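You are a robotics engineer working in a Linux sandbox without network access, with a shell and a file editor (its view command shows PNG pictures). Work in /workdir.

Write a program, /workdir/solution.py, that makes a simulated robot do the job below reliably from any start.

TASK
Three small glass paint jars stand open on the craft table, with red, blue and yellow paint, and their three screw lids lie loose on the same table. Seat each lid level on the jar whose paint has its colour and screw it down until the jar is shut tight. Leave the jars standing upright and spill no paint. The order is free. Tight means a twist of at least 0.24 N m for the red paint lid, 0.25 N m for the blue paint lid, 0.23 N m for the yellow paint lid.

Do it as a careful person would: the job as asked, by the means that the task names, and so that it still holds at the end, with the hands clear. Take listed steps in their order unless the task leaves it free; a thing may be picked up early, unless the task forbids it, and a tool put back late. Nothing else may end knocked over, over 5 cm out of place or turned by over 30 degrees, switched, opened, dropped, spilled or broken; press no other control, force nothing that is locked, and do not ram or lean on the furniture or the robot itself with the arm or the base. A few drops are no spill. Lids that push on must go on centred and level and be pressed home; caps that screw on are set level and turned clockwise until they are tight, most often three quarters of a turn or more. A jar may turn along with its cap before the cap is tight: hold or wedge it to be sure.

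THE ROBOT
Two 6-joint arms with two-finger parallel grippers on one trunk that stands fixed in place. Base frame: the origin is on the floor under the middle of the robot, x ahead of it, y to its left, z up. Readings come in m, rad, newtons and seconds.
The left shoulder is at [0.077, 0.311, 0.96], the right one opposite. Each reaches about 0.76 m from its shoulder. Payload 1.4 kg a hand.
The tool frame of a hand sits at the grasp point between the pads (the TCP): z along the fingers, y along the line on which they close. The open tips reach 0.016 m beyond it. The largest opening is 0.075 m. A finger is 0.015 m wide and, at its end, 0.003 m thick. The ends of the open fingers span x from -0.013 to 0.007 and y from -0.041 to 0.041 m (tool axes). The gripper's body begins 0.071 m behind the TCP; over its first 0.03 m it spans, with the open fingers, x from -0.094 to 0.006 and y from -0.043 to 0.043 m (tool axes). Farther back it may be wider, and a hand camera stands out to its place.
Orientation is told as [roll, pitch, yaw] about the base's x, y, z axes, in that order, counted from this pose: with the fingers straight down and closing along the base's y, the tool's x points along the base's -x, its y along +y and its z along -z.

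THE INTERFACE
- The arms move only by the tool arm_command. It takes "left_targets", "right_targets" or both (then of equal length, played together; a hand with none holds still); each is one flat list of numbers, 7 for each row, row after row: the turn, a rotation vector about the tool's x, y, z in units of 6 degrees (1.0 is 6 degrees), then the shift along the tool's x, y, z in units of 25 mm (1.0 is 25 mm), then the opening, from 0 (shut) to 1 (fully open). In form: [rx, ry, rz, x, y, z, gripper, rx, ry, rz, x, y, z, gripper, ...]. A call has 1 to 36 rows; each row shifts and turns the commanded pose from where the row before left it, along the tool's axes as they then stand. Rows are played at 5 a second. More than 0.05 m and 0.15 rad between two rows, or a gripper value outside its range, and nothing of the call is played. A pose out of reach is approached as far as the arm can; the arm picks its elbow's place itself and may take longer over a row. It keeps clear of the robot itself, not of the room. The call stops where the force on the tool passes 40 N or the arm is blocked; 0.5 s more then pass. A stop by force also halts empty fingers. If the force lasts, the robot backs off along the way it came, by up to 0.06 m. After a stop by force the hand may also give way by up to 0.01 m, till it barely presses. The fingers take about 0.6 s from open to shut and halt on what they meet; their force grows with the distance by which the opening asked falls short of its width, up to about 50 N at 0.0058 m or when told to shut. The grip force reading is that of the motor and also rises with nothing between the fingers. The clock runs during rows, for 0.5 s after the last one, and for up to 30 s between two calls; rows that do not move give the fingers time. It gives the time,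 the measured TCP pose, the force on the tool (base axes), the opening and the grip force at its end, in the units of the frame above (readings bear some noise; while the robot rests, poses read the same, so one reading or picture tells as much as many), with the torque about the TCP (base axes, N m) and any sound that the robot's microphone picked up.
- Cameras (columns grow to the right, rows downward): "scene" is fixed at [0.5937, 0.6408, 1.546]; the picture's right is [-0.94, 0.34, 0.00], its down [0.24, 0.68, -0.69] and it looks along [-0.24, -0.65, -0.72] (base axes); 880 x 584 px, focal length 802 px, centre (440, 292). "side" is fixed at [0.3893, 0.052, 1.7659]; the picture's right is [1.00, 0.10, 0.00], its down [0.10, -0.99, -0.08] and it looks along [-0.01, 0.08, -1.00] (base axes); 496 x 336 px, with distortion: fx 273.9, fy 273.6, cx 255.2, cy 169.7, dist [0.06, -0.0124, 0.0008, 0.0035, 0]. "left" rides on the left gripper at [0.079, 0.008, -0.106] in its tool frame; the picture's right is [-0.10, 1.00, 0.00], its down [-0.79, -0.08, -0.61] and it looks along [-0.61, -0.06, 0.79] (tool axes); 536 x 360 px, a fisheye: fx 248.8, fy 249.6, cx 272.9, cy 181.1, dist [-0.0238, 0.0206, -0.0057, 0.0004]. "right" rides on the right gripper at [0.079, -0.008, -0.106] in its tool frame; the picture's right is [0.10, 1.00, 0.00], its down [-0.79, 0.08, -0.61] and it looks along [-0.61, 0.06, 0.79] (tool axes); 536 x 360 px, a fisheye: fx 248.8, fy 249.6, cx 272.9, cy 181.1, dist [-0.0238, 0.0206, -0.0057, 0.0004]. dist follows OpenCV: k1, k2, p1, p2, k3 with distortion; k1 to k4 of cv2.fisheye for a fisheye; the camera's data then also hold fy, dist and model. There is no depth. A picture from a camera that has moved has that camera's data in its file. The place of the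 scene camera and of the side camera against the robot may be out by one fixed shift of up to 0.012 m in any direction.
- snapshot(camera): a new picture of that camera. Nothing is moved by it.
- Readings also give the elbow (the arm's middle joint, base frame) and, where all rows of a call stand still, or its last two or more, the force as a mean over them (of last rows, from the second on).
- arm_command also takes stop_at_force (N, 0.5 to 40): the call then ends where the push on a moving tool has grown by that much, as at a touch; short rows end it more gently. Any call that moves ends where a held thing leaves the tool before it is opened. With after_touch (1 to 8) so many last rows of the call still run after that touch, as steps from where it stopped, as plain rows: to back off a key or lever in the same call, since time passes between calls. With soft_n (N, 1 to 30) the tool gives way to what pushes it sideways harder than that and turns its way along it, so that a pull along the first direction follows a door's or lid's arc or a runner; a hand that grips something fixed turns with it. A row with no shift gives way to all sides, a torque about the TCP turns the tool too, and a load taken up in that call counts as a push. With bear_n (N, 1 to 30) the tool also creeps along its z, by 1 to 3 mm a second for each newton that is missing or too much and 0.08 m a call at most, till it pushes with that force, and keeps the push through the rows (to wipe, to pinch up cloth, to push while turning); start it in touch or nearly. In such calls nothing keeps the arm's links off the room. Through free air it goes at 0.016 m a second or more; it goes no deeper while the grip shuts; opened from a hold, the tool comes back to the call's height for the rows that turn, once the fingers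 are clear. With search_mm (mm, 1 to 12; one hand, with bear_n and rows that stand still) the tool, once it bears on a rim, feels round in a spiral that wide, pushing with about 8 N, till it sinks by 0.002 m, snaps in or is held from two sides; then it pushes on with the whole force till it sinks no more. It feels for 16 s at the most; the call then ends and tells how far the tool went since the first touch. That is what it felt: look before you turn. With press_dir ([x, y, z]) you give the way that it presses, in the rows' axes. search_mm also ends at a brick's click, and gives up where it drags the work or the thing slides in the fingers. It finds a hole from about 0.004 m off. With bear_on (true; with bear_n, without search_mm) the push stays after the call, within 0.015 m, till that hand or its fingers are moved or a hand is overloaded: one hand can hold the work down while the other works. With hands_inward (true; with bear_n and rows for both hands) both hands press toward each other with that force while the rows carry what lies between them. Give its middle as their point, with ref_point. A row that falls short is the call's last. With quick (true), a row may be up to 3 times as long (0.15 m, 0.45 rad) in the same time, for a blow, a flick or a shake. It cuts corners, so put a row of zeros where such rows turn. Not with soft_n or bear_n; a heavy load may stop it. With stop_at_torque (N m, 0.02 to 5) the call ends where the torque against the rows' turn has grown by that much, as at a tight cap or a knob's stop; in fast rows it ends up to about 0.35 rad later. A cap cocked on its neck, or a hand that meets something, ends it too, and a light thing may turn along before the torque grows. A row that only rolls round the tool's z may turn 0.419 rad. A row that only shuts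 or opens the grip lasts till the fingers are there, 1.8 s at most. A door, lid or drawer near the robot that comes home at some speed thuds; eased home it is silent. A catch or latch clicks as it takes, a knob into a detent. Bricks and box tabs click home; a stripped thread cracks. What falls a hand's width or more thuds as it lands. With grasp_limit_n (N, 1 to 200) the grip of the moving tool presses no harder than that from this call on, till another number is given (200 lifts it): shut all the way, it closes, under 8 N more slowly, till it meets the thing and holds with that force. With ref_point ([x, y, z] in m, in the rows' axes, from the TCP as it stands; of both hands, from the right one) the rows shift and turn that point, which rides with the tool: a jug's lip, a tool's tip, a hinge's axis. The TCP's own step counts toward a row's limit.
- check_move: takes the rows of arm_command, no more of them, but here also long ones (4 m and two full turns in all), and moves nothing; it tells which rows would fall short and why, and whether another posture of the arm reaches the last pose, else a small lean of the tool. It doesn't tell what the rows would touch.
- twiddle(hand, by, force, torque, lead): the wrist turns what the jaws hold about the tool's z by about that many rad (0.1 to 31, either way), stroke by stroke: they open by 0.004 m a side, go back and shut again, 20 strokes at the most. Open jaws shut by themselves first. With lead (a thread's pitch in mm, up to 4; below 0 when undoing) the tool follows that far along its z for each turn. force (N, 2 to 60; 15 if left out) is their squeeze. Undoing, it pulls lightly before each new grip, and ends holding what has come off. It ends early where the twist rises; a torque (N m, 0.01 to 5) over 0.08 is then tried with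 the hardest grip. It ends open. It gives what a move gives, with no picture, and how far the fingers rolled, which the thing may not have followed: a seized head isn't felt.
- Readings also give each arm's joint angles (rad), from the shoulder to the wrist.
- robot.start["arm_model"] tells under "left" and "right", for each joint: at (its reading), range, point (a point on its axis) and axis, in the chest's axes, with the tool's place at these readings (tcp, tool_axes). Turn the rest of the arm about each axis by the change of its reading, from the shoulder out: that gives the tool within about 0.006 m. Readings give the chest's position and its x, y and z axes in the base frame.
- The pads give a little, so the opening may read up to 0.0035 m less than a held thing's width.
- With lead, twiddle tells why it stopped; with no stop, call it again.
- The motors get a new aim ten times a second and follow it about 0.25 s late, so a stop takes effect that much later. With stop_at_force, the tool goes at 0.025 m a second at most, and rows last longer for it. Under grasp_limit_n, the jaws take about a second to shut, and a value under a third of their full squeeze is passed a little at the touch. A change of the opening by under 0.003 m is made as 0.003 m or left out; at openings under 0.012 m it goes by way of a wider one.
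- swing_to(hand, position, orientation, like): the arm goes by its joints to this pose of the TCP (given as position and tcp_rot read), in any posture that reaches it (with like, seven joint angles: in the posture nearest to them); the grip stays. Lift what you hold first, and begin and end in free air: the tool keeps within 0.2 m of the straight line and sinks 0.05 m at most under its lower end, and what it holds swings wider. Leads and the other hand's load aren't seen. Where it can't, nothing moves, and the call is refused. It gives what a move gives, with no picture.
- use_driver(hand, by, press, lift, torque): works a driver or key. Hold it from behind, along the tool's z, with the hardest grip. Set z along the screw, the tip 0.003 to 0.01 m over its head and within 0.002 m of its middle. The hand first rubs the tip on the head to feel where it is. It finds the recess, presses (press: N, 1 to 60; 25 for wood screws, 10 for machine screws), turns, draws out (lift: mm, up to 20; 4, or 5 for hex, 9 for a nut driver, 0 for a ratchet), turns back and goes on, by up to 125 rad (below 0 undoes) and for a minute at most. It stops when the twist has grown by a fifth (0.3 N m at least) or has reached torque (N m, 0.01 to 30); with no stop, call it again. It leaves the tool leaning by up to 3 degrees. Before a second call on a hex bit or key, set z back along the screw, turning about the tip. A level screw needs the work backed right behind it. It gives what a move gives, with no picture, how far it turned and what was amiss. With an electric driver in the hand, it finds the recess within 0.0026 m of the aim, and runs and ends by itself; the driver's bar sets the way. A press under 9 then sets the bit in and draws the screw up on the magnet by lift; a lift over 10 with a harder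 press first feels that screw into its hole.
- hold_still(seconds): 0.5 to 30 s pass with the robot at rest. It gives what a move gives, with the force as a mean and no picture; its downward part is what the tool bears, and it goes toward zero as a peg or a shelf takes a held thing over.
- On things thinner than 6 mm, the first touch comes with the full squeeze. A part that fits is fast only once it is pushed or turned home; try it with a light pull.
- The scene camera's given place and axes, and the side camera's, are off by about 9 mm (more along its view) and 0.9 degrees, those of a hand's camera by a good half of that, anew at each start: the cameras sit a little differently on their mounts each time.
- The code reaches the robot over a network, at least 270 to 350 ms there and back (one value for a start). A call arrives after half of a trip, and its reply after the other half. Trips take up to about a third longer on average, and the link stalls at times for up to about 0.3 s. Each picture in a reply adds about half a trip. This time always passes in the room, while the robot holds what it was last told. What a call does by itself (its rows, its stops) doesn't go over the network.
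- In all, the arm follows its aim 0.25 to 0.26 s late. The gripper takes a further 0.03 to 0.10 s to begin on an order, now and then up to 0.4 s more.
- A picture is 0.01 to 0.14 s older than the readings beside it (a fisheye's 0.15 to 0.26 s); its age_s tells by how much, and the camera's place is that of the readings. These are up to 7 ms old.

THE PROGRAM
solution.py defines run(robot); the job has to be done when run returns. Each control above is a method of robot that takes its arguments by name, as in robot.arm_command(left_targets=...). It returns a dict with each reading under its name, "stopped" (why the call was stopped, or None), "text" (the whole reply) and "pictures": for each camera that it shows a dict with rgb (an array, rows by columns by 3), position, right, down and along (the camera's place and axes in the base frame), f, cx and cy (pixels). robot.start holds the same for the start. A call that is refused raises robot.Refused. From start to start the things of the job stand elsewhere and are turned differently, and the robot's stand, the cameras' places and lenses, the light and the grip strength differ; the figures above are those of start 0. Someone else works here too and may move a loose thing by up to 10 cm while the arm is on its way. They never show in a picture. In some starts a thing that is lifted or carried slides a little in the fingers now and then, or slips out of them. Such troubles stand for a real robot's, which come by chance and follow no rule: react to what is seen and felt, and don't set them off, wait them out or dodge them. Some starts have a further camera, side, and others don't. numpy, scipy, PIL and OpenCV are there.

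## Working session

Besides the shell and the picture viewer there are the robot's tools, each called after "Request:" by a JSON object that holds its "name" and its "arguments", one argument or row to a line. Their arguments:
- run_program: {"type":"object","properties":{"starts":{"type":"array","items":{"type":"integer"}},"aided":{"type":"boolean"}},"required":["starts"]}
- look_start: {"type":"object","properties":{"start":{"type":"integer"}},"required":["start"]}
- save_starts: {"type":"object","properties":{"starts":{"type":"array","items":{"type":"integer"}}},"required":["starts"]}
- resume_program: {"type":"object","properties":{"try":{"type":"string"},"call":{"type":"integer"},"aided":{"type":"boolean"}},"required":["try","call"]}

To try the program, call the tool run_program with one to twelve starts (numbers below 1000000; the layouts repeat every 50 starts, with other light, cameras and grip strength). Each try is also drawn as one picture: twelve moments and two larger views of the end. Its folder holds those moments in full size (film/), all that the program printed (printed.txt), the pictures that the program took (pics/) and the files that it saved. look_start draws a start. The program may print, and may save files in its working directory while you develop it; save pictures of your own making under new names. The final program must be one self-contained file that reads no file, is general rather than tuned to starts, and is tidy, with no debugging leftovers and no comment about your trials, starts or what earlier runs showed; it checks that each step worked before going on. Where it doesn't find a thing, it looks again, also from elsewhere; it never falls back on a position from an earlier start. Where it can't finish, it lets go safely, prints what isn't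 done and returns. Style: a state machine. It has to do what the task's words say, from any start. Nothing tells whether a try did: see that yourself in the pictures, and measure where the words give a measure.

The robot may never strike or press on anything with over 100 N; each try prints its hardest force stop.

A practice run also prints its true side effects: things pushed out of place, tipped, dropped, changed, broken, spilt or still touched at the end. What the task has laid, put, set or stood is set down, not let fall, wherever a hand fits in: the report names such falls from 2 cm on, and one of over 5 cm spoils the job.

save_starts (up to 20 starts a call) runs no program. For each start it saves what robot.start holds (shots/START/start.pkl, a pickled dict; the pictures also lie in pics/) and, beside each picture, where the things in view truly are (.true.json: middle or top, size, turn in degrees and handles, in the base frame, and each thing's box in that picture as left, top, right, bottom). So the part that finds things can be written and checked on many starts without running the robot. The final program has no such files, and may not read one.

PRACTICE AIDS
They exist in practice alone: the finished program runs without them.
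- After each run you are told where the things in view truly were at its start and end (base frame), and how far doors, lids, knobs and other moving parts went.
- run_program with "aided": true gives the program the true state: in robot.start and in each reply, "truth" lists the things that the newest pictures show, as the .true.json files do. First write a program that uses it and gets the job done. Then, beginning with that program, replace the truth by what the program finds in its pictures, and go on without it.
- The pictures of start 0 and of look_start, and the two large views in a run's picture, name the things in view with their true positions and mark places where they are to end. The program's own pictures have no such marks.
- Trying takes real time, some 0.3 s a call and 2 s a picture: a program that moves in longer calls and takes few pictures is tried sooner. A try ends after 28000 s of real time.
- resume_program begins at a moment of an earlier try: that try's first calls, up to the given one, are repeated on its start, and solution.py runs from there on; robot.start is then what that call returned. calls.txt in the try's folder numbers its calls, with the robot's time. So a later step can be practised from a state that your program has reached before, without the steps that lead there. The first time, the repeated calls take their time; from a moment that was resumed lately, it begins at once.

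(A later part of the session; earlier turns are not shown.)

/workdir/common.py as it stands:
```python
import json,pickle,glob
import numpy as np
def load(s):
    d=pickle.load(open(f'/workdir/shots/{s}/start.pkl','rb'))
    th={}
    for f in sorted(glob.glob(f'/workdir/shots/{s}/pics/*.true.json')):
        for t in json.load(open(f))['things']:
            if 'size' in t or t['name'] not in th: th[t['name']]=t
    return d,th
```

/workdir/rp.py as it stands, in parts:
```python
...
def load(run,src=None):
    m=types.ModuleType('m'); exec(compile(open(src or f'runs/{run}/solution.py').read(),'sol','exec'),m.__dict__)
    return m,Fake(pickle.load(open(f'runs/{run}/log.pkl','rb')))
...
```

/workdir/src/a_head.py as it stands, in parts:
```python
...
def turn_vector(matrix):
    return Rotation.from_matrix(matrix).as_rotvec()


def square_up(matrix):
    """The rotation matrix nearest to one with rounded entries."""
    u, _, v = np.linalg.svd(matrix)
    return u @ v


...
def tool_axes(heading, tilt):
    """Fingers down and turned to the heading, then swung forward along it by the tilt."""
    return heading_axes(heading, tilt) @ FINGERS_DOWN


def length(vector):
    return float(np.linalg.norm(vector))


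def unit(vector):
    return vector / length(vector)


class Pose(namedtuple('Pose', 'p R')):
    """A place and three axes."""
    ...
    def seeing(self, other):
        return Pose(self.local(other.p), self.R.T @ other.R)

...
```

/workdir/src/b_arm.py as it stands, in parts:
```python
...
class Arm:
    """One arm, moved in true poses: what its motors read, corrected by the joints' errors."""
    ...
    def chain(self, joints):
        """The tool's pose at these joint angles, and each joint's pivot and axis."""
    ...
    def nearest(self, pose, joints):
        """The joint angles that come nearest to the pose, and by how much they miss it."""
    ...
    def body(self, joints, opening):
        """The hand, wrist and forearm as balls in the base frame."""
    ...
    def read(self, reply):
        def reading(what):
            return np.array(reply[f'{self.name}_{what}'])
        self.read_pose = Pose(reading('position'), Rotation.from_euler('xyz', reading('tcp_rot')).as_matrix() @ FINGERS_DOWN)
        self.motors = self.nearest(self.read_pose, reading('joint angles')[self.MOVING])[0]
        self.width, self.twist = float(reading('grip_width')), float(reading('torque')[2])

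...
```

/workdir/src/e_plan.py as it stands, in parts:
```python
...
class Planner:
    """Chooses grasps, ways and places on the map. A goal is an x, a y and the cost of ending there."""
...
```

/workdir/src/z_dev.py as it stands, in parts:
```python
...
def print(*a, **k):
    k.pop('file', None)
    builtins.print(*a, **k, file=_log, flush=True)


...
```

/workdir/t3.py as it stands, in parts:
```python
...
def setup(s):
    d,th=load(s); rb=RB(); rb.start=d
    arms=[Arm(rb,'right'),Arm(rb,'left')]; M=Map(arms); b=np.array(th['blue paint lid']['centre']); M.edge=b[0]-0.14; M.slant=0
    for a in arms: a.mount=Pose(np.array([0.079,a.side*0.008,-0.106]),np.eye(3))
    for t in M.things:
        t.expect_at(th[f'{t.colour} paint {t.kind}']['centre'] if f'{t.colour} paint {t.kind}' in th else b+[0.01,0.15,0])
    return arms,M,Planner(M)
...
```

```bash
cd /workdir && cat src/c_vision.py src/d_map.py
```

```text
# ------------------------------------------------------------------------------------ the pictures

class View:
    """One picture of a hand's fisheye camera."""

    def __init__(self, picture, arm):
        self.arm, self.opening, self.rgb = arm, arm.width, picture['rgb']
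        self.focal, self.centre = np.array([picture['f'], picture['fy']]), np.array([picture['cx'], picture['cy']])
        self.lens = np.r_[picture['dist'][3::-1], 1.0]
        given = Pose(np.array(picture['position']), square_up(np.array([picture[k] for k in ('right', 'down', 'along')]).T))
        if arm.given_mount is None:
            arm.given_mount = arm.mount = arm.read_pose.seeing(given)
        self.motors = arm.nearest(given.carrying(arm.given_mount.inverse()), arm.motors)[0]
        self.slopes = arm.error_slopes(self.motors)
        self.sightings = {}             # for each thing that shows, its site and its sighting

        rows, columns = self.rgb.shape[:2]
        flat = (np.dstack(np.meshgrid(np.arange(columns), np.arange(rows))) - self.centre) / self.focal
        radius, angles = np.linalg.norm(flat, axis=2) + 1e-9, np.linspace(0, 1.7, 500)
        angle = np.interp(radius, angles * np.polyval(self.lens, angles ** 2), angles)
        self.rays = np.dstack([flat * (np.sin(angle) / radius)[..., None], np.cos(angle)]).astype(np.float32)

        image = self.rgb.astype(np.float32)
        high, low = image.max(2), image.min(2)
        pale = image[(low > 0.6 * np.percentile(low, 90)) & (high < 250) & (high - low < 0.25 * high)]
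        if len(pale) > 100:
            cast = np.median(pale / pale.mean(1, keepdims=True), 0)
            image = np.minimum(image / cast, 255 / cast.max())
        image /= np.percentile(image.mean(2), 80)
        self.hue, self.saturation, self.value = cv2.split(cv2.cvtColor(image, cv2.COLOR_RGB2HSV))

    def forget_image(self):
        self.rgb = self.rays = self.hue = self.saturation = self.value = None

    def chain(self):
        return self.arm.chain(self.motors + self.slopes @ self.arm.error)

    @property
    def tool(self):
        return self.chain()[0]

    @property
    def camera(self):
        return self.tool.carrying(self.arm.mount)

    def pixels(self, points):
        """Where points, given in the camera's axes, lie in the picture."""
        radius = np.hypot(points[..., 0], points[..., 1]) + 1e-12
        angle = np.arctan2(radius, points[..., 2])
        return self.centre + self.focal * points[..., :2] * (angle * np.polyval(self.lens, angle ** 2) / radius)[..., None]

    def paint(self, colour):
        """How saturated each pixel is in this colour, and which pixels have some other colour."""
        middle, width = HUES[colour]
        off = np.abs((self.hue - middle + 180) % 360 - 180)
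        ours = off < width + 60 * np.maximum(0.6 - self.saturation, 0)
        return np.where(ours, self.saturation, 0), (off > width + 8) & (self.saturation > 0.35)

    def covered(self):
        """The pixels that show a gripper or nothing at all."""
        dark = (self.value < 0.4) & (self.saturation < 0.35) | (self.value < 0.15)
        dark = cv2.erode(dark.astype(np.uint8), np.ones((3, 3)))
        for outer, inner, _ in finger_edges(self.opening):
            corners = self.pixels(self.arm.mount.local(np.vstack([outer[::-1], inner])))
            corners = np.vstack([corners, corners[[-1, 0]] + [0, 200]])
            cv2.fillPoly(dark, [corners.round().astype(np.int32)], 1)
        return cv2.dilate(dark, np.ones((5, 5))) > 0

    def outline(self, camera, foot, radius, height):
        """The pixels of an upright cylinder."""
        angles = np.linspace(0, 2 * np.pi, 24)
        ring = foot + radius * np.c_[np.cos(angles), np.sin(angles), 0 * angles]
        points = camera.local(np.vstack([ring, ring + height * UP]))
        mask = np.zeros(self.hue.shape, np.uint8)
        if points[:, 2].min() > 0:
            cv2.fillConvexPoly(mask, cv2.convexHull(self.pixels(points).round().astype(np.int32)), 1)
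        return mask > 0


def finger_edges(opening):
    """For each finger, the outer edge, inner edge and tip that its camera sees, in tool axes."""
    z, x = np.linspace(0.013, -0.044, 20), np.linspace(0.003, -0.047, 16)
    thickness = np.interp(z, [-0.044, -0.032, -0.018, -0.006, 0.004, 0.016], [0.02, 0.0151, 0.009, 0.0058, 0.0044, 0.0017])
    knots = [-0.047, -0.034, -0.021, -0.011, 0.003]
    recess = np.interp(x, knots, [0.003, 0.0021, 0.0012, 0.0007, 0])
    depth = np.interp(x, knots, [-0.024, -0.01, 0.004, 0.014, 0.016])
    return [(np.c_[0.007 + 0 * z, side * (opening / 2 + thickness), z], np.c_[x, side * (opening / 2 + recess), depth],
             np.tile([0.0052, side * (opening / 2 + 0.0009), 0.016], (4, 1))) for side in (-1, 1)]


def find_mount(views):
    """The camera's true pose in the tool, from where the fingers lie in pairs of pictures."""
    given, outlines = views[0].arm.given_mount, []
    for pair in zip(views[::2], views[1::2]):
        grey = np.maximum(*(view.rgb.max(2) for view in pair)).astype(np.float32)
        level = 0.6 * np.percentile(grey[100:300, 100:-100], 75) + 0.4 * np.percentile(grey[200:-20, 150:-150], 15)
        dark = (cv2.resize(grey, None, fx=2, fy=2) < level).astype(np.uint8)
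        away = cv2.distanceTransform(1 - dark, cv2.DIST_L2, 5) - cv2.distanceTransform(dark, cv2.DIST_L2, 5) + dark - 0.5
        outlines.append((away / 2, np.vstack([edge for finger in finger_edges(pair[0].opening) for edge in finger])))

    def mount(z):
        return Pose(given.p + 0.005 * z[:3], turn(0.006 * z[3:6]) @ given.R)

    def misses(z):
        spots = [(away, views[0].pixels(mount(z).local(edges))) for away, edges in outlines]
        return np.concatenate([map_coordinates(away, 2 * px[:, ::-1].T + 0.5, order=1, mode='nearest') - 0.3 * (1 + z[6])
                               for away, px in spots] + [0.7 * z] * 2)

    fits = []
    for along in (-2, 0, 2):
        z = np.r_[along * given.R[:, 2], np.zeros(4)]
        for loss, scale in (('soft_l1', 5), ('cauchy', 2), ('cauchy', 1)):
            fit = least_squares(misses, z, loss=loss, f_scale=scale, max_nfev=25)
            z = fit.x
        fits.append(fit)
    return mount(min(fits, key=lambda fit: fit.cost).x)


def draw(kind, eye, rays, blur):
    """How much paint colour each ray should see on a thing, and how far that can be relied on.

    Eye and rays are in the thing's own axes, which start in the middle of its foot. A 'jar' is open,
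    a 'capped' one has its lid on. What shows through a jar's wall depends on its label and on the light.
    """
    x, y, z = rays.T
    level = np.hypot(x, y) + 1e-6
    across = (eye[1] * x - eye[0] * y) / level
    upward = eye[2] * level - z * (eye[0] * x + eye[1] * y) / level
    soft = blur * length(eye - MIDDLE[kind] * UP)

    def outside(radius, low, high):
        rise, squashed = upward - np.clip(upward, low * level, high * level), radius * np.maximum(np.abs(z), 0.03)
        size = np.hypot(across / radius, rise / squashed) + 1e-9
        distance = (size - 1) * size / (np.hypot(across / radius ** 2, rise / squashed ** 2) + 1e-9)
        return np.maximum(distance, np.abs(across) - radius) / soft

    if kind == 'lid':
        return expit(-outside(0.0215, 0, LID_HEIGHT)), np.ones(len(rays))
    ring = outside(0.0203, 0.054, 0.054)
    solid = 1 - expit(outside(0.0232, 0.037, 0.040)) * (1 - expit(0.0014 / soft - ring) + expit(-0.0014 / soft - ring))
    wall = expit(-outside(0.027, 0, 0.046))
    if kind == 'capped':
        lid = expit(-outside(0.0215, LID_SEATED - LID_HEIGHT / 2 - 0.001, LID_SEATED + LID_HEIGHT / 2 - 0.001))
        solid += (1 - solid) * lid
    bulge = 0.027 * np.sqrt(np.maximum(1 - (across / 0.027) ** 2, 0))
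    wall *= expit((0.046 * level + z * bulge - upward) / soft)
    return solid + (1 - solid) * 0.5 * expit(-outside(0.023, 0.008, 0.038)), 1 - 0.9 * wall


MIDDLE = {'lid': LID_HEIGHT / 2, 'jar': 0.046, 'capped': 0.062}     # height of the point that a fit pins down
Sighting = namedtuple('Sighting', 'point spread misfit shown size')


def match(view, colour, kind, guess, hidden, blurs=(0.011, 0.005, 0.0025)):
    """Fits a thing's drawing to the picture, starting from the guessed pose of its foot.

    Gives its middle and that point's covariance in the camera's axes, the share of the drawing that
    does not agree, the share that is in view, and its size against the size expected at the guess.
    """
    saturation, foreign = view.paint(colour)
    usable = ~hidden & ~foreign
    guess = view.camera.seeing(guess)
    middle = start = guess.point(MIDDLE[kind] * UP)
    span, sight = (0.032 if kind == 'lid' else 0.048), unit(start)

    def drawing(at, rays, blur):
        return draw(kind, MIDDLE[kind] * UP - at @ guess.R, rays, blur)

    for blur in blurs:
        near = view.rays @ unit(middle).astype(np.float32) > np.cos(min(span / length(middle) + 2 * blur, 1))
        stride = 1 + int(near.sum() * blur / 15)
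        rays, seen = view.rays[near & usable][::stride] @ guess.R, saturation[near & usable][::stride]
        if (seen > 0.3).sum() < 15:
            return None
        full = np.percentile(seen[seen > 0.3], 70)
        none = np.clip(np.percentile(seen, 25) + 0.05, 0.12 * full, 0.4 * full)
        seen = np.clip((seen - none) / (0.8 * full - none), 0, 1)
        hold = np.outer(sight, sight) / ((0.004 if blur > 0.01 else 0.04) * length(start)) ** 2
        for _ in range(8):
            drawn, trust = drawing(middle, rays, blur)
            slope = np.array([drawing(middle + 1e-4 * axis, rays, blur)[0] - drawn for axis in np.eye(3)]).T / 1e-4
            weight = 2 * stride * trust ** 2 / np.maximum(1, np.abs(drawn - seen) / 0.3)
            firmness = slope.T @ (slope * weight[:, None]) + hold + np.eye(3) / 0.02 ** 2
            step = np.linalg.solve(firmness, slope.T @ (weight * (seen - drawn)) + hold @ (start - middle))
            middle = middle + step * min(1, 0.008 / (length(step) + 1e-9))
            if length(step) < 0.1 * blur * length(middle):
                break
    drawn, trust = drawing(middle, rays, blur)
    close = np.minimum(5 * drawing(middle, rays, 0.012)[0], 1)
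    misfit = (trust * close * np.abs(drawn - seen)).sum() / (drawn.sum() + 1)
    grid = np.linspace(-1.2 * span, 1.2 * span, 25)
    sideways = unit(np.cross(middle, [0, 1, 0]))
    probes = middle + (grid[:, None, None] * sideways + grid[:, None] * np.cross(unit(middle), sideways)).reshape(-1, 3)
    share = np.prod(drawing(middle, probes / np.linalg.norm(probes, axis=1)[:, None] @ guess.R, blur), axis=0)
    open_ = map_coordinates(usable.astype(np.float32), view.pixels(probes)[:, ::-1].T, order=0)
    return Sighting(middle, np.linalg.inv(firmness), misfit, share @ open_ / share.sum(), length(start) / length(middle))


# ----------------------------------------------------------------------------------------- the map

class Thing:
    """A jar or a lid."""

    def __init__(self, colour, kind):
        self.colour, self.kind = colour, kind
        self.site = None                # None while its place is unknown
        self.seen = None                # its foot as the newest picture showed it, if that did
        self.missing = True             # whether it has yet to be found, or found again
        self.on_table = True

    def __str__(self):
        return f'the {self.colour} {"lid" if self.kind == "lid" else "jar"}'

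    @property
    def radius(self):
        return LID_RADIUS if self.kind == 'lid' else JAR_RADIUS

    @property
    def height(self):
        return {'lid': LID_HEIGHT, 'jar': JAR_HEIGHT, 'capped': LID_SEATED + LID_HEIGHT / 2}[self.kind]

    def expect_at(self, place):
        """Starts a new site, so that older pictures no longer speak for its place."""
        self.site = Site(np.r_[place[:2], MIDDLE[self.kind]])


class Site:
    """Where a thing stands for a while: the x and y of its axis, and its middle's height over the table."""

    def __init__(self, place):
        self.place, self.first = place, place.copy()


Find = namedtuple('Find', 'view sighting place doubt')


class Map:
    """The table and the things on it, adjusted together with the arms' errors to all pictures so far."""

    TABLE_HEIGHT, TABLE_SPREAD = 0.76, 0.005        # where the search for the table's top begins
    WORK_DEPTH = 0.37                               # things are looked for so far from the near edge
    PLAY = np.radians([0.12, 0.06, 0.06, 0.12, 0.2, 0.2])       # of each joint, from picture to picture

    def __init__(self, arms):
        self.arms, self.views = arms, []
        self.top = self.TABLE_HEIGHT
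        self.edge = self.slant = None               # the near edge's x in front of the robot, and its slope along y
        self.jars = {colour: Thing(colour, 'jar') for colour in HUES}
        self.lids = {colour: Thing(colour, 'lid') for colour in HUES}

    @property
    def things(self):
        """All that stands on the table; the lids come first, as they are the easier to tell."""
        return [thing for thing in (*self.lids.values(), *self.jars.values()) if thing.on_table]

    def foot(self, thing):
        return np.r_[thing.site.place[:2], self.top]

    def edge_in(self, view):
        """Two points on the table's near edge: the last strong step from dim to white that runs about along y."""
        camera, (x, y) = view.camera, np.meshgrid(np.arange(0.18, 0.5, 0.001), np.arange(-0.2, 0.21, 0.01))
        white, lines = np.where(view.covered(), np.nan, view.value * (1 - view.saturation)), {}
        for slant in np.linspace(-0.2, 0.2, 41):
            points = np.dstack([x + slant * y, y + camera.p[1], np.full(x.shape, self.top)])
            along = map_coordinates(white, view.pixels(camera.local(points))[..., ::-1].transpose(2, 0, 1), order=1, cval=np.nan)
            rise = along[:, 6:] - along[:, :-6]
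            known = np.isfinite(rise).sum(0) > len(y) / 3
            lines[slant] = np.zeros(len(known))
            lines[slant][known] = np.nanpercentile(rise[:, known], 35, axis=0)
        slant, steps = max(lines.items(), key=lambda line: line[1].max())
        peaks = [i for i in range(3, len(steps) - 3)
                 if steps[i] == steps[i - 3:i + 4].max() and steps[i] > max(0.05, 0.45 * steps.max())]
        return [(x[0, i + 3] + slant * aside, camera.p[1] + aside) for i in peaks[-1:] for aside in (-0.1, 0.1)]

    def find_edge(self, views):
        points = np.array([point for view in views for point in self.edge_in(view)])
        if len(points):
            self.slant, self.edge = np.polyfit(points[:, 1], points[:, 0], 1)

    def depth(self, places):
        """How far the places lie beyond the table's near edge."""
        return places[..., 0] - self.edge - self.slant * places[..., 1]

    def hidden_from(self, view, thing):
        """The pixels that tell nothing about this thing: grippers, things in front, things of its colour."""
        camera, hidden = view.camera, view.covered()
        for other in self.things:
            if other is not thing and not other.missing:
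                in_front = thing.site and length(self.foot(other) - camera.p) < length(self.foot(thing) - camera.p)
                if other.colour == thing.colour or in_front:
                    hidden |= view.outline(camera, self.foot(other), other.radius + 0.002, other.height)
        held = view.arm.held
        if held and held is not thing:
            hidden |= view.outline(camera, view.tool.point([0, 0, 0.011]) - 0.012 * UP, 0.027, 0.024)
        return hidden

    def on_plane(self, camera, point, height):
        """Where the ray through a point in the camera's axes comes to this height over the table."""
        ray = camera.R @ unit(point)
        return camera.p + ray * (self.top + height - camera.p[2]) / min(ray[2], -0.02)

    def doubt(self, view, thing, sighting):
        """How ill the sighting agrees with the thing's looks, and with its size if it stands on the table."""
        camera, size = view.camera, sighting.size
        if (camera.R @ unit(sighting.point))[2] < -0.25:
            size = length(self.on_plane(camera, sighting.point, MIDDLE[thing.kind]) - camera.p) / length(sighting.point)
        return np.hypot(sighting.misfit / (0.16 if thing.kind == 'lid' else 0.22), (size - 1) / 0.12)

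    def at_site(self, view, thing, hidden):
        """The sighting of the thing where it is expected, or None."""
        sighting = match(view, thing.colour, thing.kind, Pose(self.foot(thing), np.eye(3)), hidden)
        return sighting if sighting and sighting.shown > 0.5 and self.doubt(view, thing, sighting) < 1.3 else None

    def finds(self, view, thing, hidden):
        """All that looks like the thing on the near part of the table."""
        camera, found = view.camera, []
        blobs = cv2.morphologyEx((view.paint(thing.colour)[0] > 0.33) & ~hidden * np.uint8(1), cv2.MORPH_CLOSE, np.ones((3, 3)))
        inward = cv2.GaussianBlur(cv2.distanceTransform(blobs, cv2.DIST_L2, 5), (0, 0), 1.5)
        for _ in range(16):
            row, column = np.unravel_index(inward.argmax(), inward.shape)
            if inward[row, column] < 3:
                break
            cv2.circle(inward, (int(column), int(row)), int(1.6 * inward[row, column]) + 3, 0, -1)
            place = self.on_plane(camera, view.rays[row, column], MIDDLE[thing.kind])
            if 0 < self.depth(place) < self.WORK_DEPTH and length(place - camera.p) < 0.52:
                sighting = match(view, thing.colour, thing.kind, Pose(np.r_[place[:2], self.top], np.eye(3)), hidden)
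                if sighting and sighting.shown > 0.65 and self.doubt(view, thing, sighting) < 1.1:
                    place = self.on_plane(camera, sighting.point, MIDDLE[thing.kind])
                    found.append(Find(view, sighting, place, self.doubt(view, thing, sighting)))
        return found

    def lay_out(self, views):
        """Puts each thing where the pictures together speak for it most."""
        def backers(place):
            near = sorted((find for find in found if length(find.place - place) < 0.045), key=lambda find: -find.doubt)
            return {find.view: find for find in near}.values()

        def weight(find):
            return (1.2 - find.doubt) / length(find.sighting.point) ** 2

        self.views = list(views)
        for thing in self.things:
            found = [find for view in views for find in self.finds(view, thing, self.hidden_from(view, thing))]
            if found:
                best = max((backers(find.place) for find in found), key=lambda finds: sum(map(weight, finds)))
                thing.expect_at(np.average([find.place for find in best], 0, list(map(weight, best))))
                thing.missing = False
                for find in best:
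                    find.view.sightings[thing] = thing.site, find.sighting
                self.adjust()
        for view, thing in product(views, self.things):
            sighting = thing.site and self.at_site(view, thing, self.hidden_from(view, thing))
            if sighting:
                view.sightings[thing] = thing.site, sighting
        self.adjust()

    def in_plain_view(self, view, thing, hidden):
        """Whether the picture would have to show the thing, if it stood on its site."""
        camera, foot = view.camera, self.foot(thing) + (MIDDLE[thing.kind] - 0.007) * UP
        inside = view.outline(camera, foot, thing.radius, 0.014)
        cut = inside[[0, -1]].any() or inside[:, [0, -1]].any()
        near = length(foot - camera.p) < 0.4 and unit(foot - camera.p)[2] < -0.4
        return near and inside.any() and not cut and hidden[inside].mean() < 0.2

    def spot(self, view, thing):
        """The thing's sighting in the picture, at its site or elsewhere, or None."""
        def doubt(find):
            return find.doubt + (thing.site is not None and 2 * max(length((find.place - thing.site.place)[:2]) - 0.12, 0))

        hidden = self.hidden_from(view, thing)
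        sighting = thing.site and self.at_site(view, thing, hidden)
        if not sighting and (thing.missing or self.in_plain_view(view, thing, hidden)):
            thing.missing = True
            find = min(self.finds(view, thing, hidden), key=doubt, default=None)
            if find and doubt(find) < 1:
                thing.expect_at(find.place)
                sighting = find.sighting
        return sighting

    def take_in(self, view):
        """Finds the things in the picture and adjusts the map to it."""
        for thing in self.things:
            thing.seen, sighting = None, self.spot(view, thing)
            if sighting:
                thing.missing, view.sightings[thing] = False, (thing.site, sighting)
        self.views.append(view)
        self.adjust()
        camera = view.camera
        for thing, (site, sighting) in view.sightings.items():
            ray, middle = camera.R @ unit(sighting.point), site.place + self.top * UP
            distance = ray @ (middle - camera.p)
            place = camera.p + distance * ray
            if ray[2] < -0.25 and length(place - middle) > (0.003 + 0.008 * distance if distance < 0.33 else 0.02):
                place = self.on_plane(camera, sighting.point, MIDDLE[thing.kind])
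                thing.expect_at(place)
                view.sightings[thing] = thing.site, sighting
            thing.seen = place - thing.site.place[2] * UP

    def adjust(self):
        """Bundle adjustment of both arms' errors, the table's height and all sites to the bearings seen."""
        views = [view for view in self.views if view.sightings]
        sites = list(dict.fromkeys(site for view in views for site, _ in view.sightings.values()))
        usual = np.concatenate([Arm.USUAL_ERROR] * 2 + [[self.TABLE_HEIGHT]] + [site.first for site in sites])
        spread = np.concatenate([Arm.ERROR_SPREAD] * 2 + [[self.TABLE_SPREAD]] + [[0.05, 0.05, 0.0007]] * len(sites))
        for tolerance in (20, 6, 3, 2):
            state = np.concatenate([arm.error for arm in self.arms] + [[self.top]] + [site.place for site in sites])
            firmness, pull = np.diag(spread ** -2.0), (usual - state) / spread ** 2
            for view in views:
                tool, pivots, axes = view.chain()
                camera, first = tool.carrying(view.arm.mount), 9 * self.arms.index(view.arm)
                count = 2 * len(view.sightings)
                slope, by_joint = np.zeros((count, len(state))), np.zeros((count, 6))
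                miss, noise = np.zeros(count), np.zeros((count, count))
                for i, (site, sighting) in enumerate(view.sightings.values()):
                    rows, column = slice(2 * i, 2 * i + 2), 19 + 3 * sites.index(site)
                    middle, ray = site.place + self.top * UP, unit(sighting.point)
                    sideways = unit(np.cross(ray, [0, 1, 0]))
                    across = np.array([sideways, np.cross(ray, sideways)])
                    plane, distance = across @ camera.R.T, length(middle - camera.p)
                    miss[rows] = plane @ (camera.p - middle)
                    by_joint[rows] = -plane @ np.cross(axes, middle - pivots).T
                    slope[rows, column:column + 3], slope[rows, 18] = plane, plane[:, 2]
                    noise[rows, rows] = across @ sighting.spread @ across.T + np.eye(2) * (0.0003 ** 2 + (0.0015 * distance) ** 2)
                    noise[rows, rows] *= 1 + (length(miss[rows]) / (0.0005 + 0.002 * distance) / tolerance) ** 4
                slope[:, first:first + 9] = by_joint @ view.slopes
                weighted = np.linalg.solve(noise + by_joint * self.PLAY ** 2 @ by_joint.T, slope).T
                firmness += weighted @ slope
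                pull += weighted @ miss
            state += np.linalg.solve(firmness, pull)
            self.arms[0].error, self.arms[1].error, self.top = state[:9], state[9:18], state[18]
            for site, place in zip(sites, state[19:].reshape(-1, 3)):
                site.place = place
```

```bash
cd /workdir && cat src/z_dev.py build.sh sm.sh t3.py q5.py q7.py; ls; ls runs | tail -20
```

```text
# ======================================================================== development wrapper only
import pickle, time, traceback
np.set_printoptions(precision=1, suppress=True, linewidth=200)


class Spy:
    def __init__(self, robot):
        self.robot, self.start, self.Refused, self.log = robot, robot.start, robot.Refused, [('start', {}, robot.start)]
        self.last, self.truth = robot.start, {}
        self.keep(robot.start)

    def keep(self, r):
        self.fresh = {t['name']: t for t in r.get('truth', [])}
        self.truth.update(self.fresh)

    def __getattr__(self, name):
        def call(**kw):
            r = getattr(self.robot, name)(**kw)
            self.log.append((name, kw, r))
            if name == 'snapshot':
                self.keep(r)
            elif 'time_s' in r:
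                self.last = r
                extra = [l for l in r['text'].split('\n') if not l.startswith(('time_s', 'left_', 'right_', 'chest', 'right joints', 'left joints')) and l.strip()]
                if extra and DEV_EXTRA:
                    print(f'   #{len(self.log) - 1}', ' | '.join(extra)[:260])
            return r
        return call


DEV_EXTRA = True
import builtins
_log = open('dev.txt', 'w')


def print(*a, **k):
    k.pop('file', None)
    builtins.print(*a, **k, file=_log, flush=True)


def true_name(t):
    return f"{t.colour} paint {'lid' if t.kind == 'lid' else 'jar'}"


def run(robot):
    spy = Spy(robot)
    job = Job(spy)

    def traced(name):
        f = getattr(job, name)
        def g():
            print(f'[{spy.last["time_s"]:.0f}s #{len(spy.log) - 1}] {name} {job.colour}')
            return f()
        g.__name__ = name
        setattr(job, name, g)
    for n in 'survey search bring_jar return_jar move_jar fetch_lid seat_lid hold_jar screw_lid turn_back release_jar recover finish'.split():
        traced(n)
    take = job.map.take_in

    def take_in(view):
        take(view)
        o = f'   look#{len(spy.log) - 1} {view.arm.name[0]} top {job.map.top * 1e3:.1f} edge {job.map.edge * 1e3:.0f}'
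        for t in job.map.things:
            if t.colour == job.colour or t.missing:
                g, tr = view.sightings.get(t, (0, None))[1], spy.truth.get(true_name(t))
                o += f' | {t.colour[0]}{t.kind[0]}{"?" if t.missing else ""} '
                if g:
                    o += f'{(t.seen - (np.r_[tr["centre"][:2], 0.76] if tr else 0)) * 1e3} m{g.misfit:.2f} v{g.shown:.1f} s{g.size:.2f}'
        if job.colour:
            for k in ('jar', 'lid'):
                tr = spy.fresh.get(f'{job.colour} paint {k}')
                if tr:
                    o += f' | T{k} {np.array(tr["centre"]) * 1e3} y{tr["yaw"]} t{tr["tilt"]}'
        print(o)
    job.map.take_in = take_in
    stroke, lifts_jar = job.stroke, job.lifts_jar

    def dev_stroke(foot, swing, squeeze, twists):
        n = len(twists)
        firm = stroke(foot, swing, squeeze, twists)
        tr = {t['name']: t for t in spy.last.get('truth', [])}
        l, j = tr.get(f'{job.colour} paint lid'), tr.get(f'{job.colour} paint jar')
        print(f'   stroke#{len(spy.log) - 1} turned {job.turned[job.colour]} {twists[n:]} {firm}', l and (l['yaw'], l['tilt'], l['centre'][2]), j and (j['yaw'], j['tilt']))
        return firm

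    def dev_check_lid(arm):
        lifts = lifts_jar(arm)
        print('   lifts_jar', lifts)
        return lifts
    job.stroke, job.lifts_jar = dev_stroke, dev_check_lid
    try:
        job.run()
    except Exception:
        print(traceback.format_exc())
        builtins.print(traceback.format_exc()[-400:])
    for a in job.arms:
        print(a.name, np.degrees(a.error), a.mount and (a.mount.p - a.given_mount.p) * 1e3)
    print('troubles', dict(job.troubles), 'cpu', round(time.process_time()))
    builtins.print('tight', len(job.tight), 'troubles', dict(job.troubles))
    _log.close()
    pickle.dump(spy.log, open('log.pkl', 'wb'))
#!/bin/bash
cd /workdir
cat src/a_head.py src/b_arm.py src/c_vision.py src/d_map.py src/e_plan.py src/f_job.py > solution.py
[ "$1" = dev ] && cat src/z_dev.py >> solution.py
python3 -c "import ast;ast.parse(open('solution.py').read())" && wc -l solution.py
#!/bin/bash
R=$(ls runs | grep ^$1); python3 fin.py $R; python3 ev.py $R | grep -v "slide .* jar\|googly" | awk '!/slide .* lid/ || /\[ *-?[0-9]+\. +-?[0-9]+\. +-([6-9]|[0-9][0-9])\./ || /[0-9][0-9]\. /'
for r in $R; do echo $r; grep -n -v "^\[\|^   \|^left\|^right\|^Done\|^troubles" runs/$r/dev.txt; grep "^   #" runs/$r/dev.txt | grep -v "meet the robot's body; short by 0.00\|can't take that pose from this posture; short by 0.0 m" | cut -c1-200; done
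import sys,time
exec(''.join(open(f'src/{f}.py').read() for f in ('a_head','b_arm','c_vision','d_map','e_plan')))
from common import load
np.set_printoptions(precision=3,suppress=True,linewidth=200)
class RB: pass
def setup(s):
    d,th=load(s); rb=RB(); rb.start=d
    arms=[Arm(rb,'right'),Arm(rb,'left')]; M=Map(arms); b=np.array(th['blue paint lid']['centre']); M.edge=b[0]-0.14; M.slant=0
    for a in arms: a.mount=Pose(np.array([0.079,a.side*0.008,-0.106]),np.eye(3))
    for t in M.things:
        t.expect_at(th[f'{t.colour} paint {t.kind}']['centre'] if f'{t.colour} paint {t.kind}' in th else b+[0.01,0.15,0])
    return arms,M,Planner(M)
def desc(t): return f'{t.grasp.arm.name[0]} s{t.grasp.swing:.0f} t{t.grasp.tilt} lift{t.lift} n{len(t.path)}' if t else 'NONE'
if __name__=='__main__':
  for s in map(int,sys.argv[1:]):
    arms,M,P=setup(s)
    for c in HUES:
        t0=time.time(); jar,lid=M.jars[c],M.lids[c]; home=M.foot(jar)
        turner=min(arms,key=lambda a:length(M.foot(lid)-a.pivots[0])); o=f'{s} {c[0]} {turner.name[0]} '
        if not P.station(turner,jar,home,0.01):
            W=P.work_places(turner,jar); t=P.trip(jar,W,arms); o+=f'W{len(W)} jar[{desc(t)}]'
            if not t: print(o,'!!!!'); continue
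            jar.expect_at(t.path[-1])
        f=M.foot(jar); st=P.station(turner,jar,f,0.003); o+=f' at {f[:2]} hd {st and (int(st.heading),st.tilt,round(float(st.room),3))}'
        t=P.trip(lid,P.places_round(lid,f,0.06,0.11),[turner],steepest=21); o+=f' lid[{desc(t)}]'
        if t: o+=f' hook {P.hook_heading(t.grasp,jar)}'[:11]
        lid.on_table=False; jar.kind='capped'
        if length(f-home)>0.02:
            t=P.trip(jar,P.places_round(jar,home,0,0.03),arms); o+=f' back[{desc(t)}]'
            if t: jar.expect_at(t.path[-1]); o+=f' {length(t.path[-1]-home):.3f}'
        print(o,f'{time.time()-t0:.1f}s',flush=True)
from rp import *
import builtins
m=None
for run in sys.argv[1:]:
    m,f=load(run); job=m.Job(f); m.print=lambda *a,**k:None
    np.set_printoptions(precision=3,suppress=True,linewidth=200)
    oh=job.screw_lid
    def screw_lid():
        st=job.station; a=st.holder; P=job.plan
        b,r=a.body(a.joints,0.05),a.body(a.motors,0.05)
        def gaps(balls):
            out=np.maximum(np.maximum(P.BEAM[0]-balls[:,:3],balls[:,:3]-P.BEAM[1]),0); g=np.linalg.norm(out,axis=1)-balls[:,3]; i=g.argmin(); return f'{g[i]*1e3:.0f}@{i-len(balls)} {balls[i]}'
        goal=m.holding_pose(job.map.foot(job.jar),st.heading,st.tilt)
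        txt=[l[:60] for k in range(f.i-3,f.i+1) for l in f.L[k][2]['text'].split('\n') if 'lean' in l or 'out of reach' in l]
        builtins.print(run,f.i,a.name[0],'foot',job.map.foot(job.jar)[:2],'hd',st.heading,st.tilt,f'room {st.room*1e3:.0f} dz {(a.pose.p[2]-goal.p[2])*1e3:.0f} true',gaps(b),'read',gaps(r),len(txt),flush=True)
        return oh()
    job.screw_lid=screw_lid
    try: job.run()
    except End: pass
exec(open('t3.py').read().split("if __name__")[0])
arms,M,P=setup(22); H,T=arms
for t in M.things: t.site=None
M.edge=0.27
def table(pose):
    balls=H.hand(pose,0.075); low = balls[(balls[:, 2] - balls[:, 3] < M.top + 0.005) & (balls[:, 3] > 0.005)]; low[:,0]-=M.edge
    return box_gap(low, np.array([0, -2, 0]), np.array([2, 2, M.top + 0.005]))
for tilt in (74,71,69):
  for depth in (0.04,0.05,0.06):
    print('tilt',tilt,'depth',depth)
    for y in (0.12,0.18,0.24,0.30,0.34):
        o=f'  y{y}'
        for hd in (38,42,46,50,54,58,62):
            foot=np.array([0.27+depth,y,0.76]); hp=holding_pose(foot,hd,tilt); j=H.reach(hp)
            ok=all(T.reach(turning_pose(foot,hd+s)) is not None for s in(-26,26))
            if j is None: o+='      --     '; continue
            piv=H.chain(j)[1][3]; b=H.body(j,0.075)
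            o+=f' {hd}:{np.hypot(piv[0]-0.157,max(piv[2]-0.843,0))*1e3:3.0f}/{box_gap(b[:-12],*P.BEAM)*1e3:2.0f}/{table(hp)*1e3:2.0f}{" " if ok else "x"}'
        print(o)
an4.py
build.sh
c1.py
c10.py
c11.py
c2.py
c3.py
c4.py
c5.py
c6.py
c7.py
c8.py
c9.py
common.py
dev.txt
e1.py
e10.py
e11.py
e12.py
e2.py
e3.py
e4.py
e5.py
e6.py
e7.py
e8.py
e9.py
ev.py
fin.py
g1.py
g2.py
geo.py
kin.py
l1.py
l2.py
l3.py
lib0.py
lib1.py
lp.py
model0.py
mont.py
pics
q1.py
q2.py
q3.py
q4.py
q5.py
q6.py
q7.py
r1.py
r2.py
r3.py
r4.py
r5.py
r6.py
r7.py
rp.py
runs
s1.py
s2.py
s3.py
s4.py
shots
sm.sh
solution.py
src
src_017
srch.py
start0
t1.py
t2.py
t3.py
v
vis0.py
021_start0
021_start1
021_start3
021_start30
021_start6
021_start7
021_start8
021_start9
022_start0
022_start13
022_start14
022_start15
022_start16
022_start17
022_start18
022_start19
022_start20
022_start21
022_start22
022_start30
```

```bash
cd /workdir && cp -r src src_022 && cat > /tmp/a.py <<'E'
exec(open('t3.py').read().split("if __name__")[0])
arms,M,P=setup(22)
for a in arms:
    print(a.name, a.limits.T, a.rest, a.pivots)
    j=a.rest.copy()
    for e in np.arange(0.2,1.2,0.1):
        j[2]=e; pv=a.chain(j)[1]
        print(round(e,2), unit(pv[2]-pv[1])@unit(pv[3]-pv[2]), length(pv[3]-pv[1]))
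    for t in (0,10,15,20):
        g=Pose(np.array([0.25,a.side*0.42,1.02]),tool_axes(0,t)); print(t,a.nearest(g,a.rest))
E
python3 /tmp/a.py; cat rp.py; cat q4.py; cat fin.py
```

```text
right [[-2.583 -1.536  0.035 -1.536  0.035 -2.059]
 [ 3.019  2.059  3.054  1.536  3.107  2.059]] [0.771 0.295 1.466 1.382 1.578 0.768] [[ 0.06  -0.3    0.919]
 [ 0.074 -0.286  0.96 ]
 [ 0.13  -0.233  1.213]
 [ 0.31  -0.057  1.225]
 [ 0.338 -0.03   1.151]
 [ 0.31  -0.057  1.116]]
0.2 0.9992133555125222 0.5161328628743642
0.3 0.9981800154672609 0.5159995282109582
0.4 0.9871731896843313 0.5145771437425269
0.5 0.9663028547285847 0.5118692703559152
0.6 0.9357775400880844 0.5078826872871086
0.7 0.8959022446163911 0.5026273754865654
0.8 0.8470753890848373 0.4961164931516474
0.9 0.7897848352938796 0.4883663435154779
1.0 0.7246030115192573 0.47939633501419743
1.1 0.6521811929978777 0.46922893399118665
0 (array([-0.473, -0.025,  1.692,  1.475,  1.571, -0.473]), 2.1233266247686691e-07)
10 (array([-0.53 , -0.162,  1.797,  1.355,  1.483, -0.524]), 5.086758416656475e-07)
15 (array([-0.564, -0.229,  1.852,  1.296,  1.432, -0.549]), 1.0716009983952292e-06)
20 (array([-0.602, -0.296,  1.908,  1.237,  1.376, -0.573]), 2.1895545387781944e-06)
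left [[-2.583 -1.536  0.035 -1.536  0.035 -2.059]
 [ 3.019  2.059  3.054  1.536  3.107  2.059]] [0.472 0.157 1.536 1.447 1.562 0.468] [[0.06  0.3   0.919]
 [0.078 0.291 0.96 ]
 [0.115 0.272 1.221]
 [0.338 0.158 1.251]
 [0.373 0.14  1.177]
 [0.338 0.158 1.141]]
0.2 0.9991858048235972 0.5161057565841938
0.3 0.9982218088335278 0.5159813757750961
0.4 0.9872839106459902 0.5145679936700178
0.5 0.9664813981240871 0.5118691486446896
0.6 0.9360221230965426 0.5078915973819681
0.7 0.8962104245709341 0.5026452982938674
0.8 0.8474440878789321 0.4961433871112809
0.9 0.7902103701367544 0.48840214473062943
1.0 0.7250811317331269 0.4794409574393486
1.1 0.6527071224893131 0.4692822696787726
0 (array([-0.475, -0.025,  1.692,  1.475,  1.571, -0.474]), 1.7600594624400837e-07)
10 (array([-0.532, -0.161,  1.797,  1.355,  1.483, -0.525]), 5.442692037555653e-07)
15 (array([-0.566, -0.229,  1.852,  1.296,  1.432, -0.55 ]), 1.2351990241608235e-06)
20 (array([-0.604, -0.295,  1.908,  1.237,  1.376, -0.575]), 2.9118001633817155e-06)
"""offline replay of a logged run with that run's own program"""
import pickle,sys,types,io,contextlib,numpy as np
class End(BaseException): pass
class Fake:
    class Refused(Exception): pass
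    def __init__(s,L): s.L=L; s.i=0; s.start=L[0][2]
    def __getattr__(s,name):
        def call(**kw):
            s.i+=1
            if s.i>=len(s.L) or s.L[s.i][0]!=name: raise End()
            return s.L[s.i][2]
        return call
def load(run,src=None):
    m=types.ModuleType('m'); exec(compile(open(src or f'runs/{run}/solution.py').read(),'sol','exec'),m.__dict__)
    return m,Fake(pickle.load(open(f'runs/{run}/log.pkl','rb')))
def truth(r,colour,kind):
    for t in r.get('truth',[]):
        if t['name']==f'{colour} paint {kind}': return t
import pickle,sys,glob,numpy as np
from scipy.spatial.transform import Rotation as Ro
for run in sys.argv[1:]:
    L=pickle.load(open(f'runs/{run}/log.pkl','rb')); last={}; mount={}; o=[]
    for i,(n,kw,r) in enumerate(L):
        if n=='snapshot':
            h=kw['camera']; p=r['pictures'][h]; P,R=last[h]
            loc=R.T@(np.array(p['position'])-P); ax=R.T@np.array(p['along'])
            mount.setdefault(h,(loc,ax)); d=np.linalg.norm(loc-mount[h][0])*1e3; a=np.degrees(np.linalg.norm(ax-mount[h][1]))
            if d>1 or a>0.4: o.append(f'#{i} {d:.1f}mm {a:.1f}deg age{p.get("age_s")}')
        elif 'left_position' in r:
            for h in('left','right'): last[h]=np.array(r[h+'_position']),Ro.from_euler('xyz',r[h+'_tcp_rot']).as_matrix()
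    print(run,o)
"""end state of logged runs: jar shifts, lid heights"""
import pickle,sys,numpy as np
np.set_printoptions(precision=0,suppress=True)
for run in sys.argv[1:]:
    L=pickle.load(open(f'runs/{run}/log.pkl','rb')); a={};b={}
    for n,kw,r in L:
        for t in r.get('truth',[]): a.setdefault(t['name'],t); b[t['name']]=t
    o=run
    for c in ('yellow','blue','red'):
        j,l=f'{c} paint jar',f'{c} paint lid'
        o+=f" | {c[0]} shift {np.linalg.norm(np.subtract(a[j]['centre'],b[j]['centre']))*1e3:.0f} tilt {b[j]['tilt']} lid {np.subtract(b[l]['centre'],b[j]['centre'])*1e3}"
    print(o)
```

```bash
cd /workdir && cat runs/02[012]*/dev.txt | grep "^   #" | sed 's/^ *#[0-9]* //' | sed 's/[0-9.]\+/N/g' | sort | uniq -c | sort -rn | head -30
```

```text
     15 right hand out of reach, approached as far as the arm can: row N (row N: joint N at its end (N is at the shoulder); short by N m and N rad)
      9 right hand out of reach, approached as far as the arm can: row N (row N: the arm can't take that pose from this posture; short by N m and N rad)
      7 right hand out of reach, approached as far as the arm can: row N (row N: the arm would meet the robot's body; short by N m and N rad)
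      5 stops so far: N, the hardest at N N
      4 left hand out of reach, approached as far as the arm can: row N (row N: the arm can't take that pose from this posture; short by N m and N rad)
      3 left hand out of reach, approached as far as the arm can: row N (row N: the arm would meet the robot's body; short by N m and N rad)
      2 the right forearm leant on something, up to N N
      1 stops so far: N, the hardest at N N | stopped in row N (left hand): the force on the tool passed its limit at N N (the readings are from after the stop); the commanded pose is now the measured one
      1 stopped in row N (left hand): the held thing left the tool; the commanded pose is now the measured one
```

```bash
cd /workdir && cat > q8.py <<'E'
import pickle,glob,sys,numpy as np
exec(''.join(open(f'src_022/{f}.py').read() for f in ('a_head','b_arm','c_vision','d_map','e_plan')))
np.set_printoptions(precision=0,suppress=True,linewidth=200)
class RB: pass
ok=[]; dm=[]; mv=[]
for run in sorted(glob.glob('runs/01[5-9]*')+glob.glob('runs/02*')):
    try: L=pickle.load(open(f'{run}/log.pkl','rb'))
    except Exception: continue
    rb=RB(); rb.start=L[0][2]; A={n:Arm(rb,n) for n in('left','right')}; m0={}
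    def given(p): return Pose(np.array(p['position']), square_up(np.array([p[k] for k in ('right', 'down', 'along')]).T))
    for h,a in A.items(): m0[h]=a.read_pose.seeing(given(rb.start['pictures'][h]))
    first=set()
    for i,(n,kw,r) in enumerate(L):
        if n=='snapshot':
            h=kw['camera']; a=A[h]; m=a.read_pose.seeing(given(r['pictures'][h])); d=m0[h].seeing(m)
            mv.append((length(d.p)*1e3,length(turn_vector(d.R))*1e3))
        if n!='arm_command': continue
        h='left' if 'left_targets' in kw else 'right'; a=A[h]; a.read(r)
        if a.read_pose.p[2]>0.9: continue
        b=a.body(a.motors,0.05); nh=len(a.shape)
        out=np.maximum(np.maximum(Planner.BEAM[0]-b[:,:3],b[:,:3]-Planner.BEAM[1]),0); g=(np.linalg.norm(out,axis=1)-b[:,3])*1e3
        row=np.r_[g[:nh].min(),g[nh:nh+2].min(),g[nh+2],g[nh+3],g[nh+4:].min()]
        if "robot's body" in r['text']: print(run,i,row,[l[-45:] for l in r['text'].split('\n') if 'body' in l])
        else: ok.append(row)
ok=np.array(ok)
for k in range(5): print(k,np.sort(ok[:,k])[:14])
np.set_printoptions(precision=2)
mv=np.array(mv); print(len(mv),np.percentile(mv,[50,90,95,99,99.5,100],axis=0).T)
print(list(L[-1][2].keys())[:40]); print([list(r.keys()) for n,kw,r in L if n=='snapshot'][0])
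E
python3 q8.py
```

```text
runs/019_start4 243 [100. 218. 209. 244. 251.] [" robot's body; short by 0.01 m and 0.052 rad)"]
runs/019_start4 355 [44. 63. 27. 23. 30.] ["e robot's body; short by 0.003 m and 0.0 rad)"]
runs/019_start5 59 [39. 56. 24. 22. 29.] ["e robot's body; short by 0.003 m and 0.0 rad)"]
runs/019_start5 303 [43. 61. 27. 23. 30.] ["e robot's body; short by 0.004 m and 0.0 rad)"]
runs/020_start2 60 [42. 59. 27. 24. 31.] ["e robot's body; short by 0.003 m and 0.0 rad)"]
runs/020_start2 166 [34. 53. 22. 23. 30.] ["e robot's body; short by 0.004 m and 0.0 rad)"]
runs/020_start4 163 [40. 59. 24. 22. 29.] ["e robot's body; short by 0.004 m and 0.0 rad)"]
runs/020_start5 62 [39. 57. 25. 23. 30.] ["e robot's body; short by 0.004 m and 0.0 rad)"]
runs/020_start5 166 [42. 59. 27. 23. 30.] ["e robot's body; short by 0.004 m and 0.0 rad)"]
runs/021_start1 165 [44. 62. 27. 23. 30.] ["e robot's body; short by 0.003 m and 0.0 rad)"]
runs/021_start6 168 [37. 57. 24. 23. 30.] ["e robot's body; short by 0.003 m and 0.0 rad)"]
runs/021_start6 273 [33. 53. 22. 24. 31.] ["e robot's body; short by 0.005 m and 0.0 rad)"]
runs/022_start16 163 [37. 59. 23. 23. 30.] ["e robot's body; short by 0.003 m and 0.0 rad)"]
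runs/022_start22 297 [46. 62. 32. 28. 35.] ["e robot's body; short by 0.003 m and 0.0 rad)"]
0 [31. 31. 32. 32. 32. 32. 32. 33. 33. 34. 34. 34. 34. 34.]
1 [50. 51. 51. 52. 53. 53. 53. 54. 54. 54. 54. 54. 54. 54.]
2 [21. 22. 22. 22. 22. 22. 22. 22. 22. 22. 22. 23. 23. 23.]
3 [17. 17. 17. 17. 18. 18. 18. 18. 18. 19. 20. 20. 20. 20.]
4 [24. 24. 24. 24. 25. 25. 25. 25. 25. 26. 27. 27. 27. 27.]
1856 [[ 0.46  0.85  0.98  1.63  2.86  8.09]
 [ 1.66  2.95  3.63  6.9  12.59 29.27]]
['stopped', 'text', 'time_s', 'left_position', 'left_tcp_rot', 'left_force', 'left_torque', 'left_grip_width', 'left_grip_force', 'left_joint angles', 'left_elbow', 'right_position', 'right_tcp_rot', 'right_force', 'right_torque', 'right_grip_width', 'right_grip_force', 'right_joint angles', 'right_elbow', "left joints allow a turn about the tool's z of", 'chest position', 'chest axes', 'truth', 'pictures']
['stopped', 'text', 'taken', 'truth', 'pictures']
```

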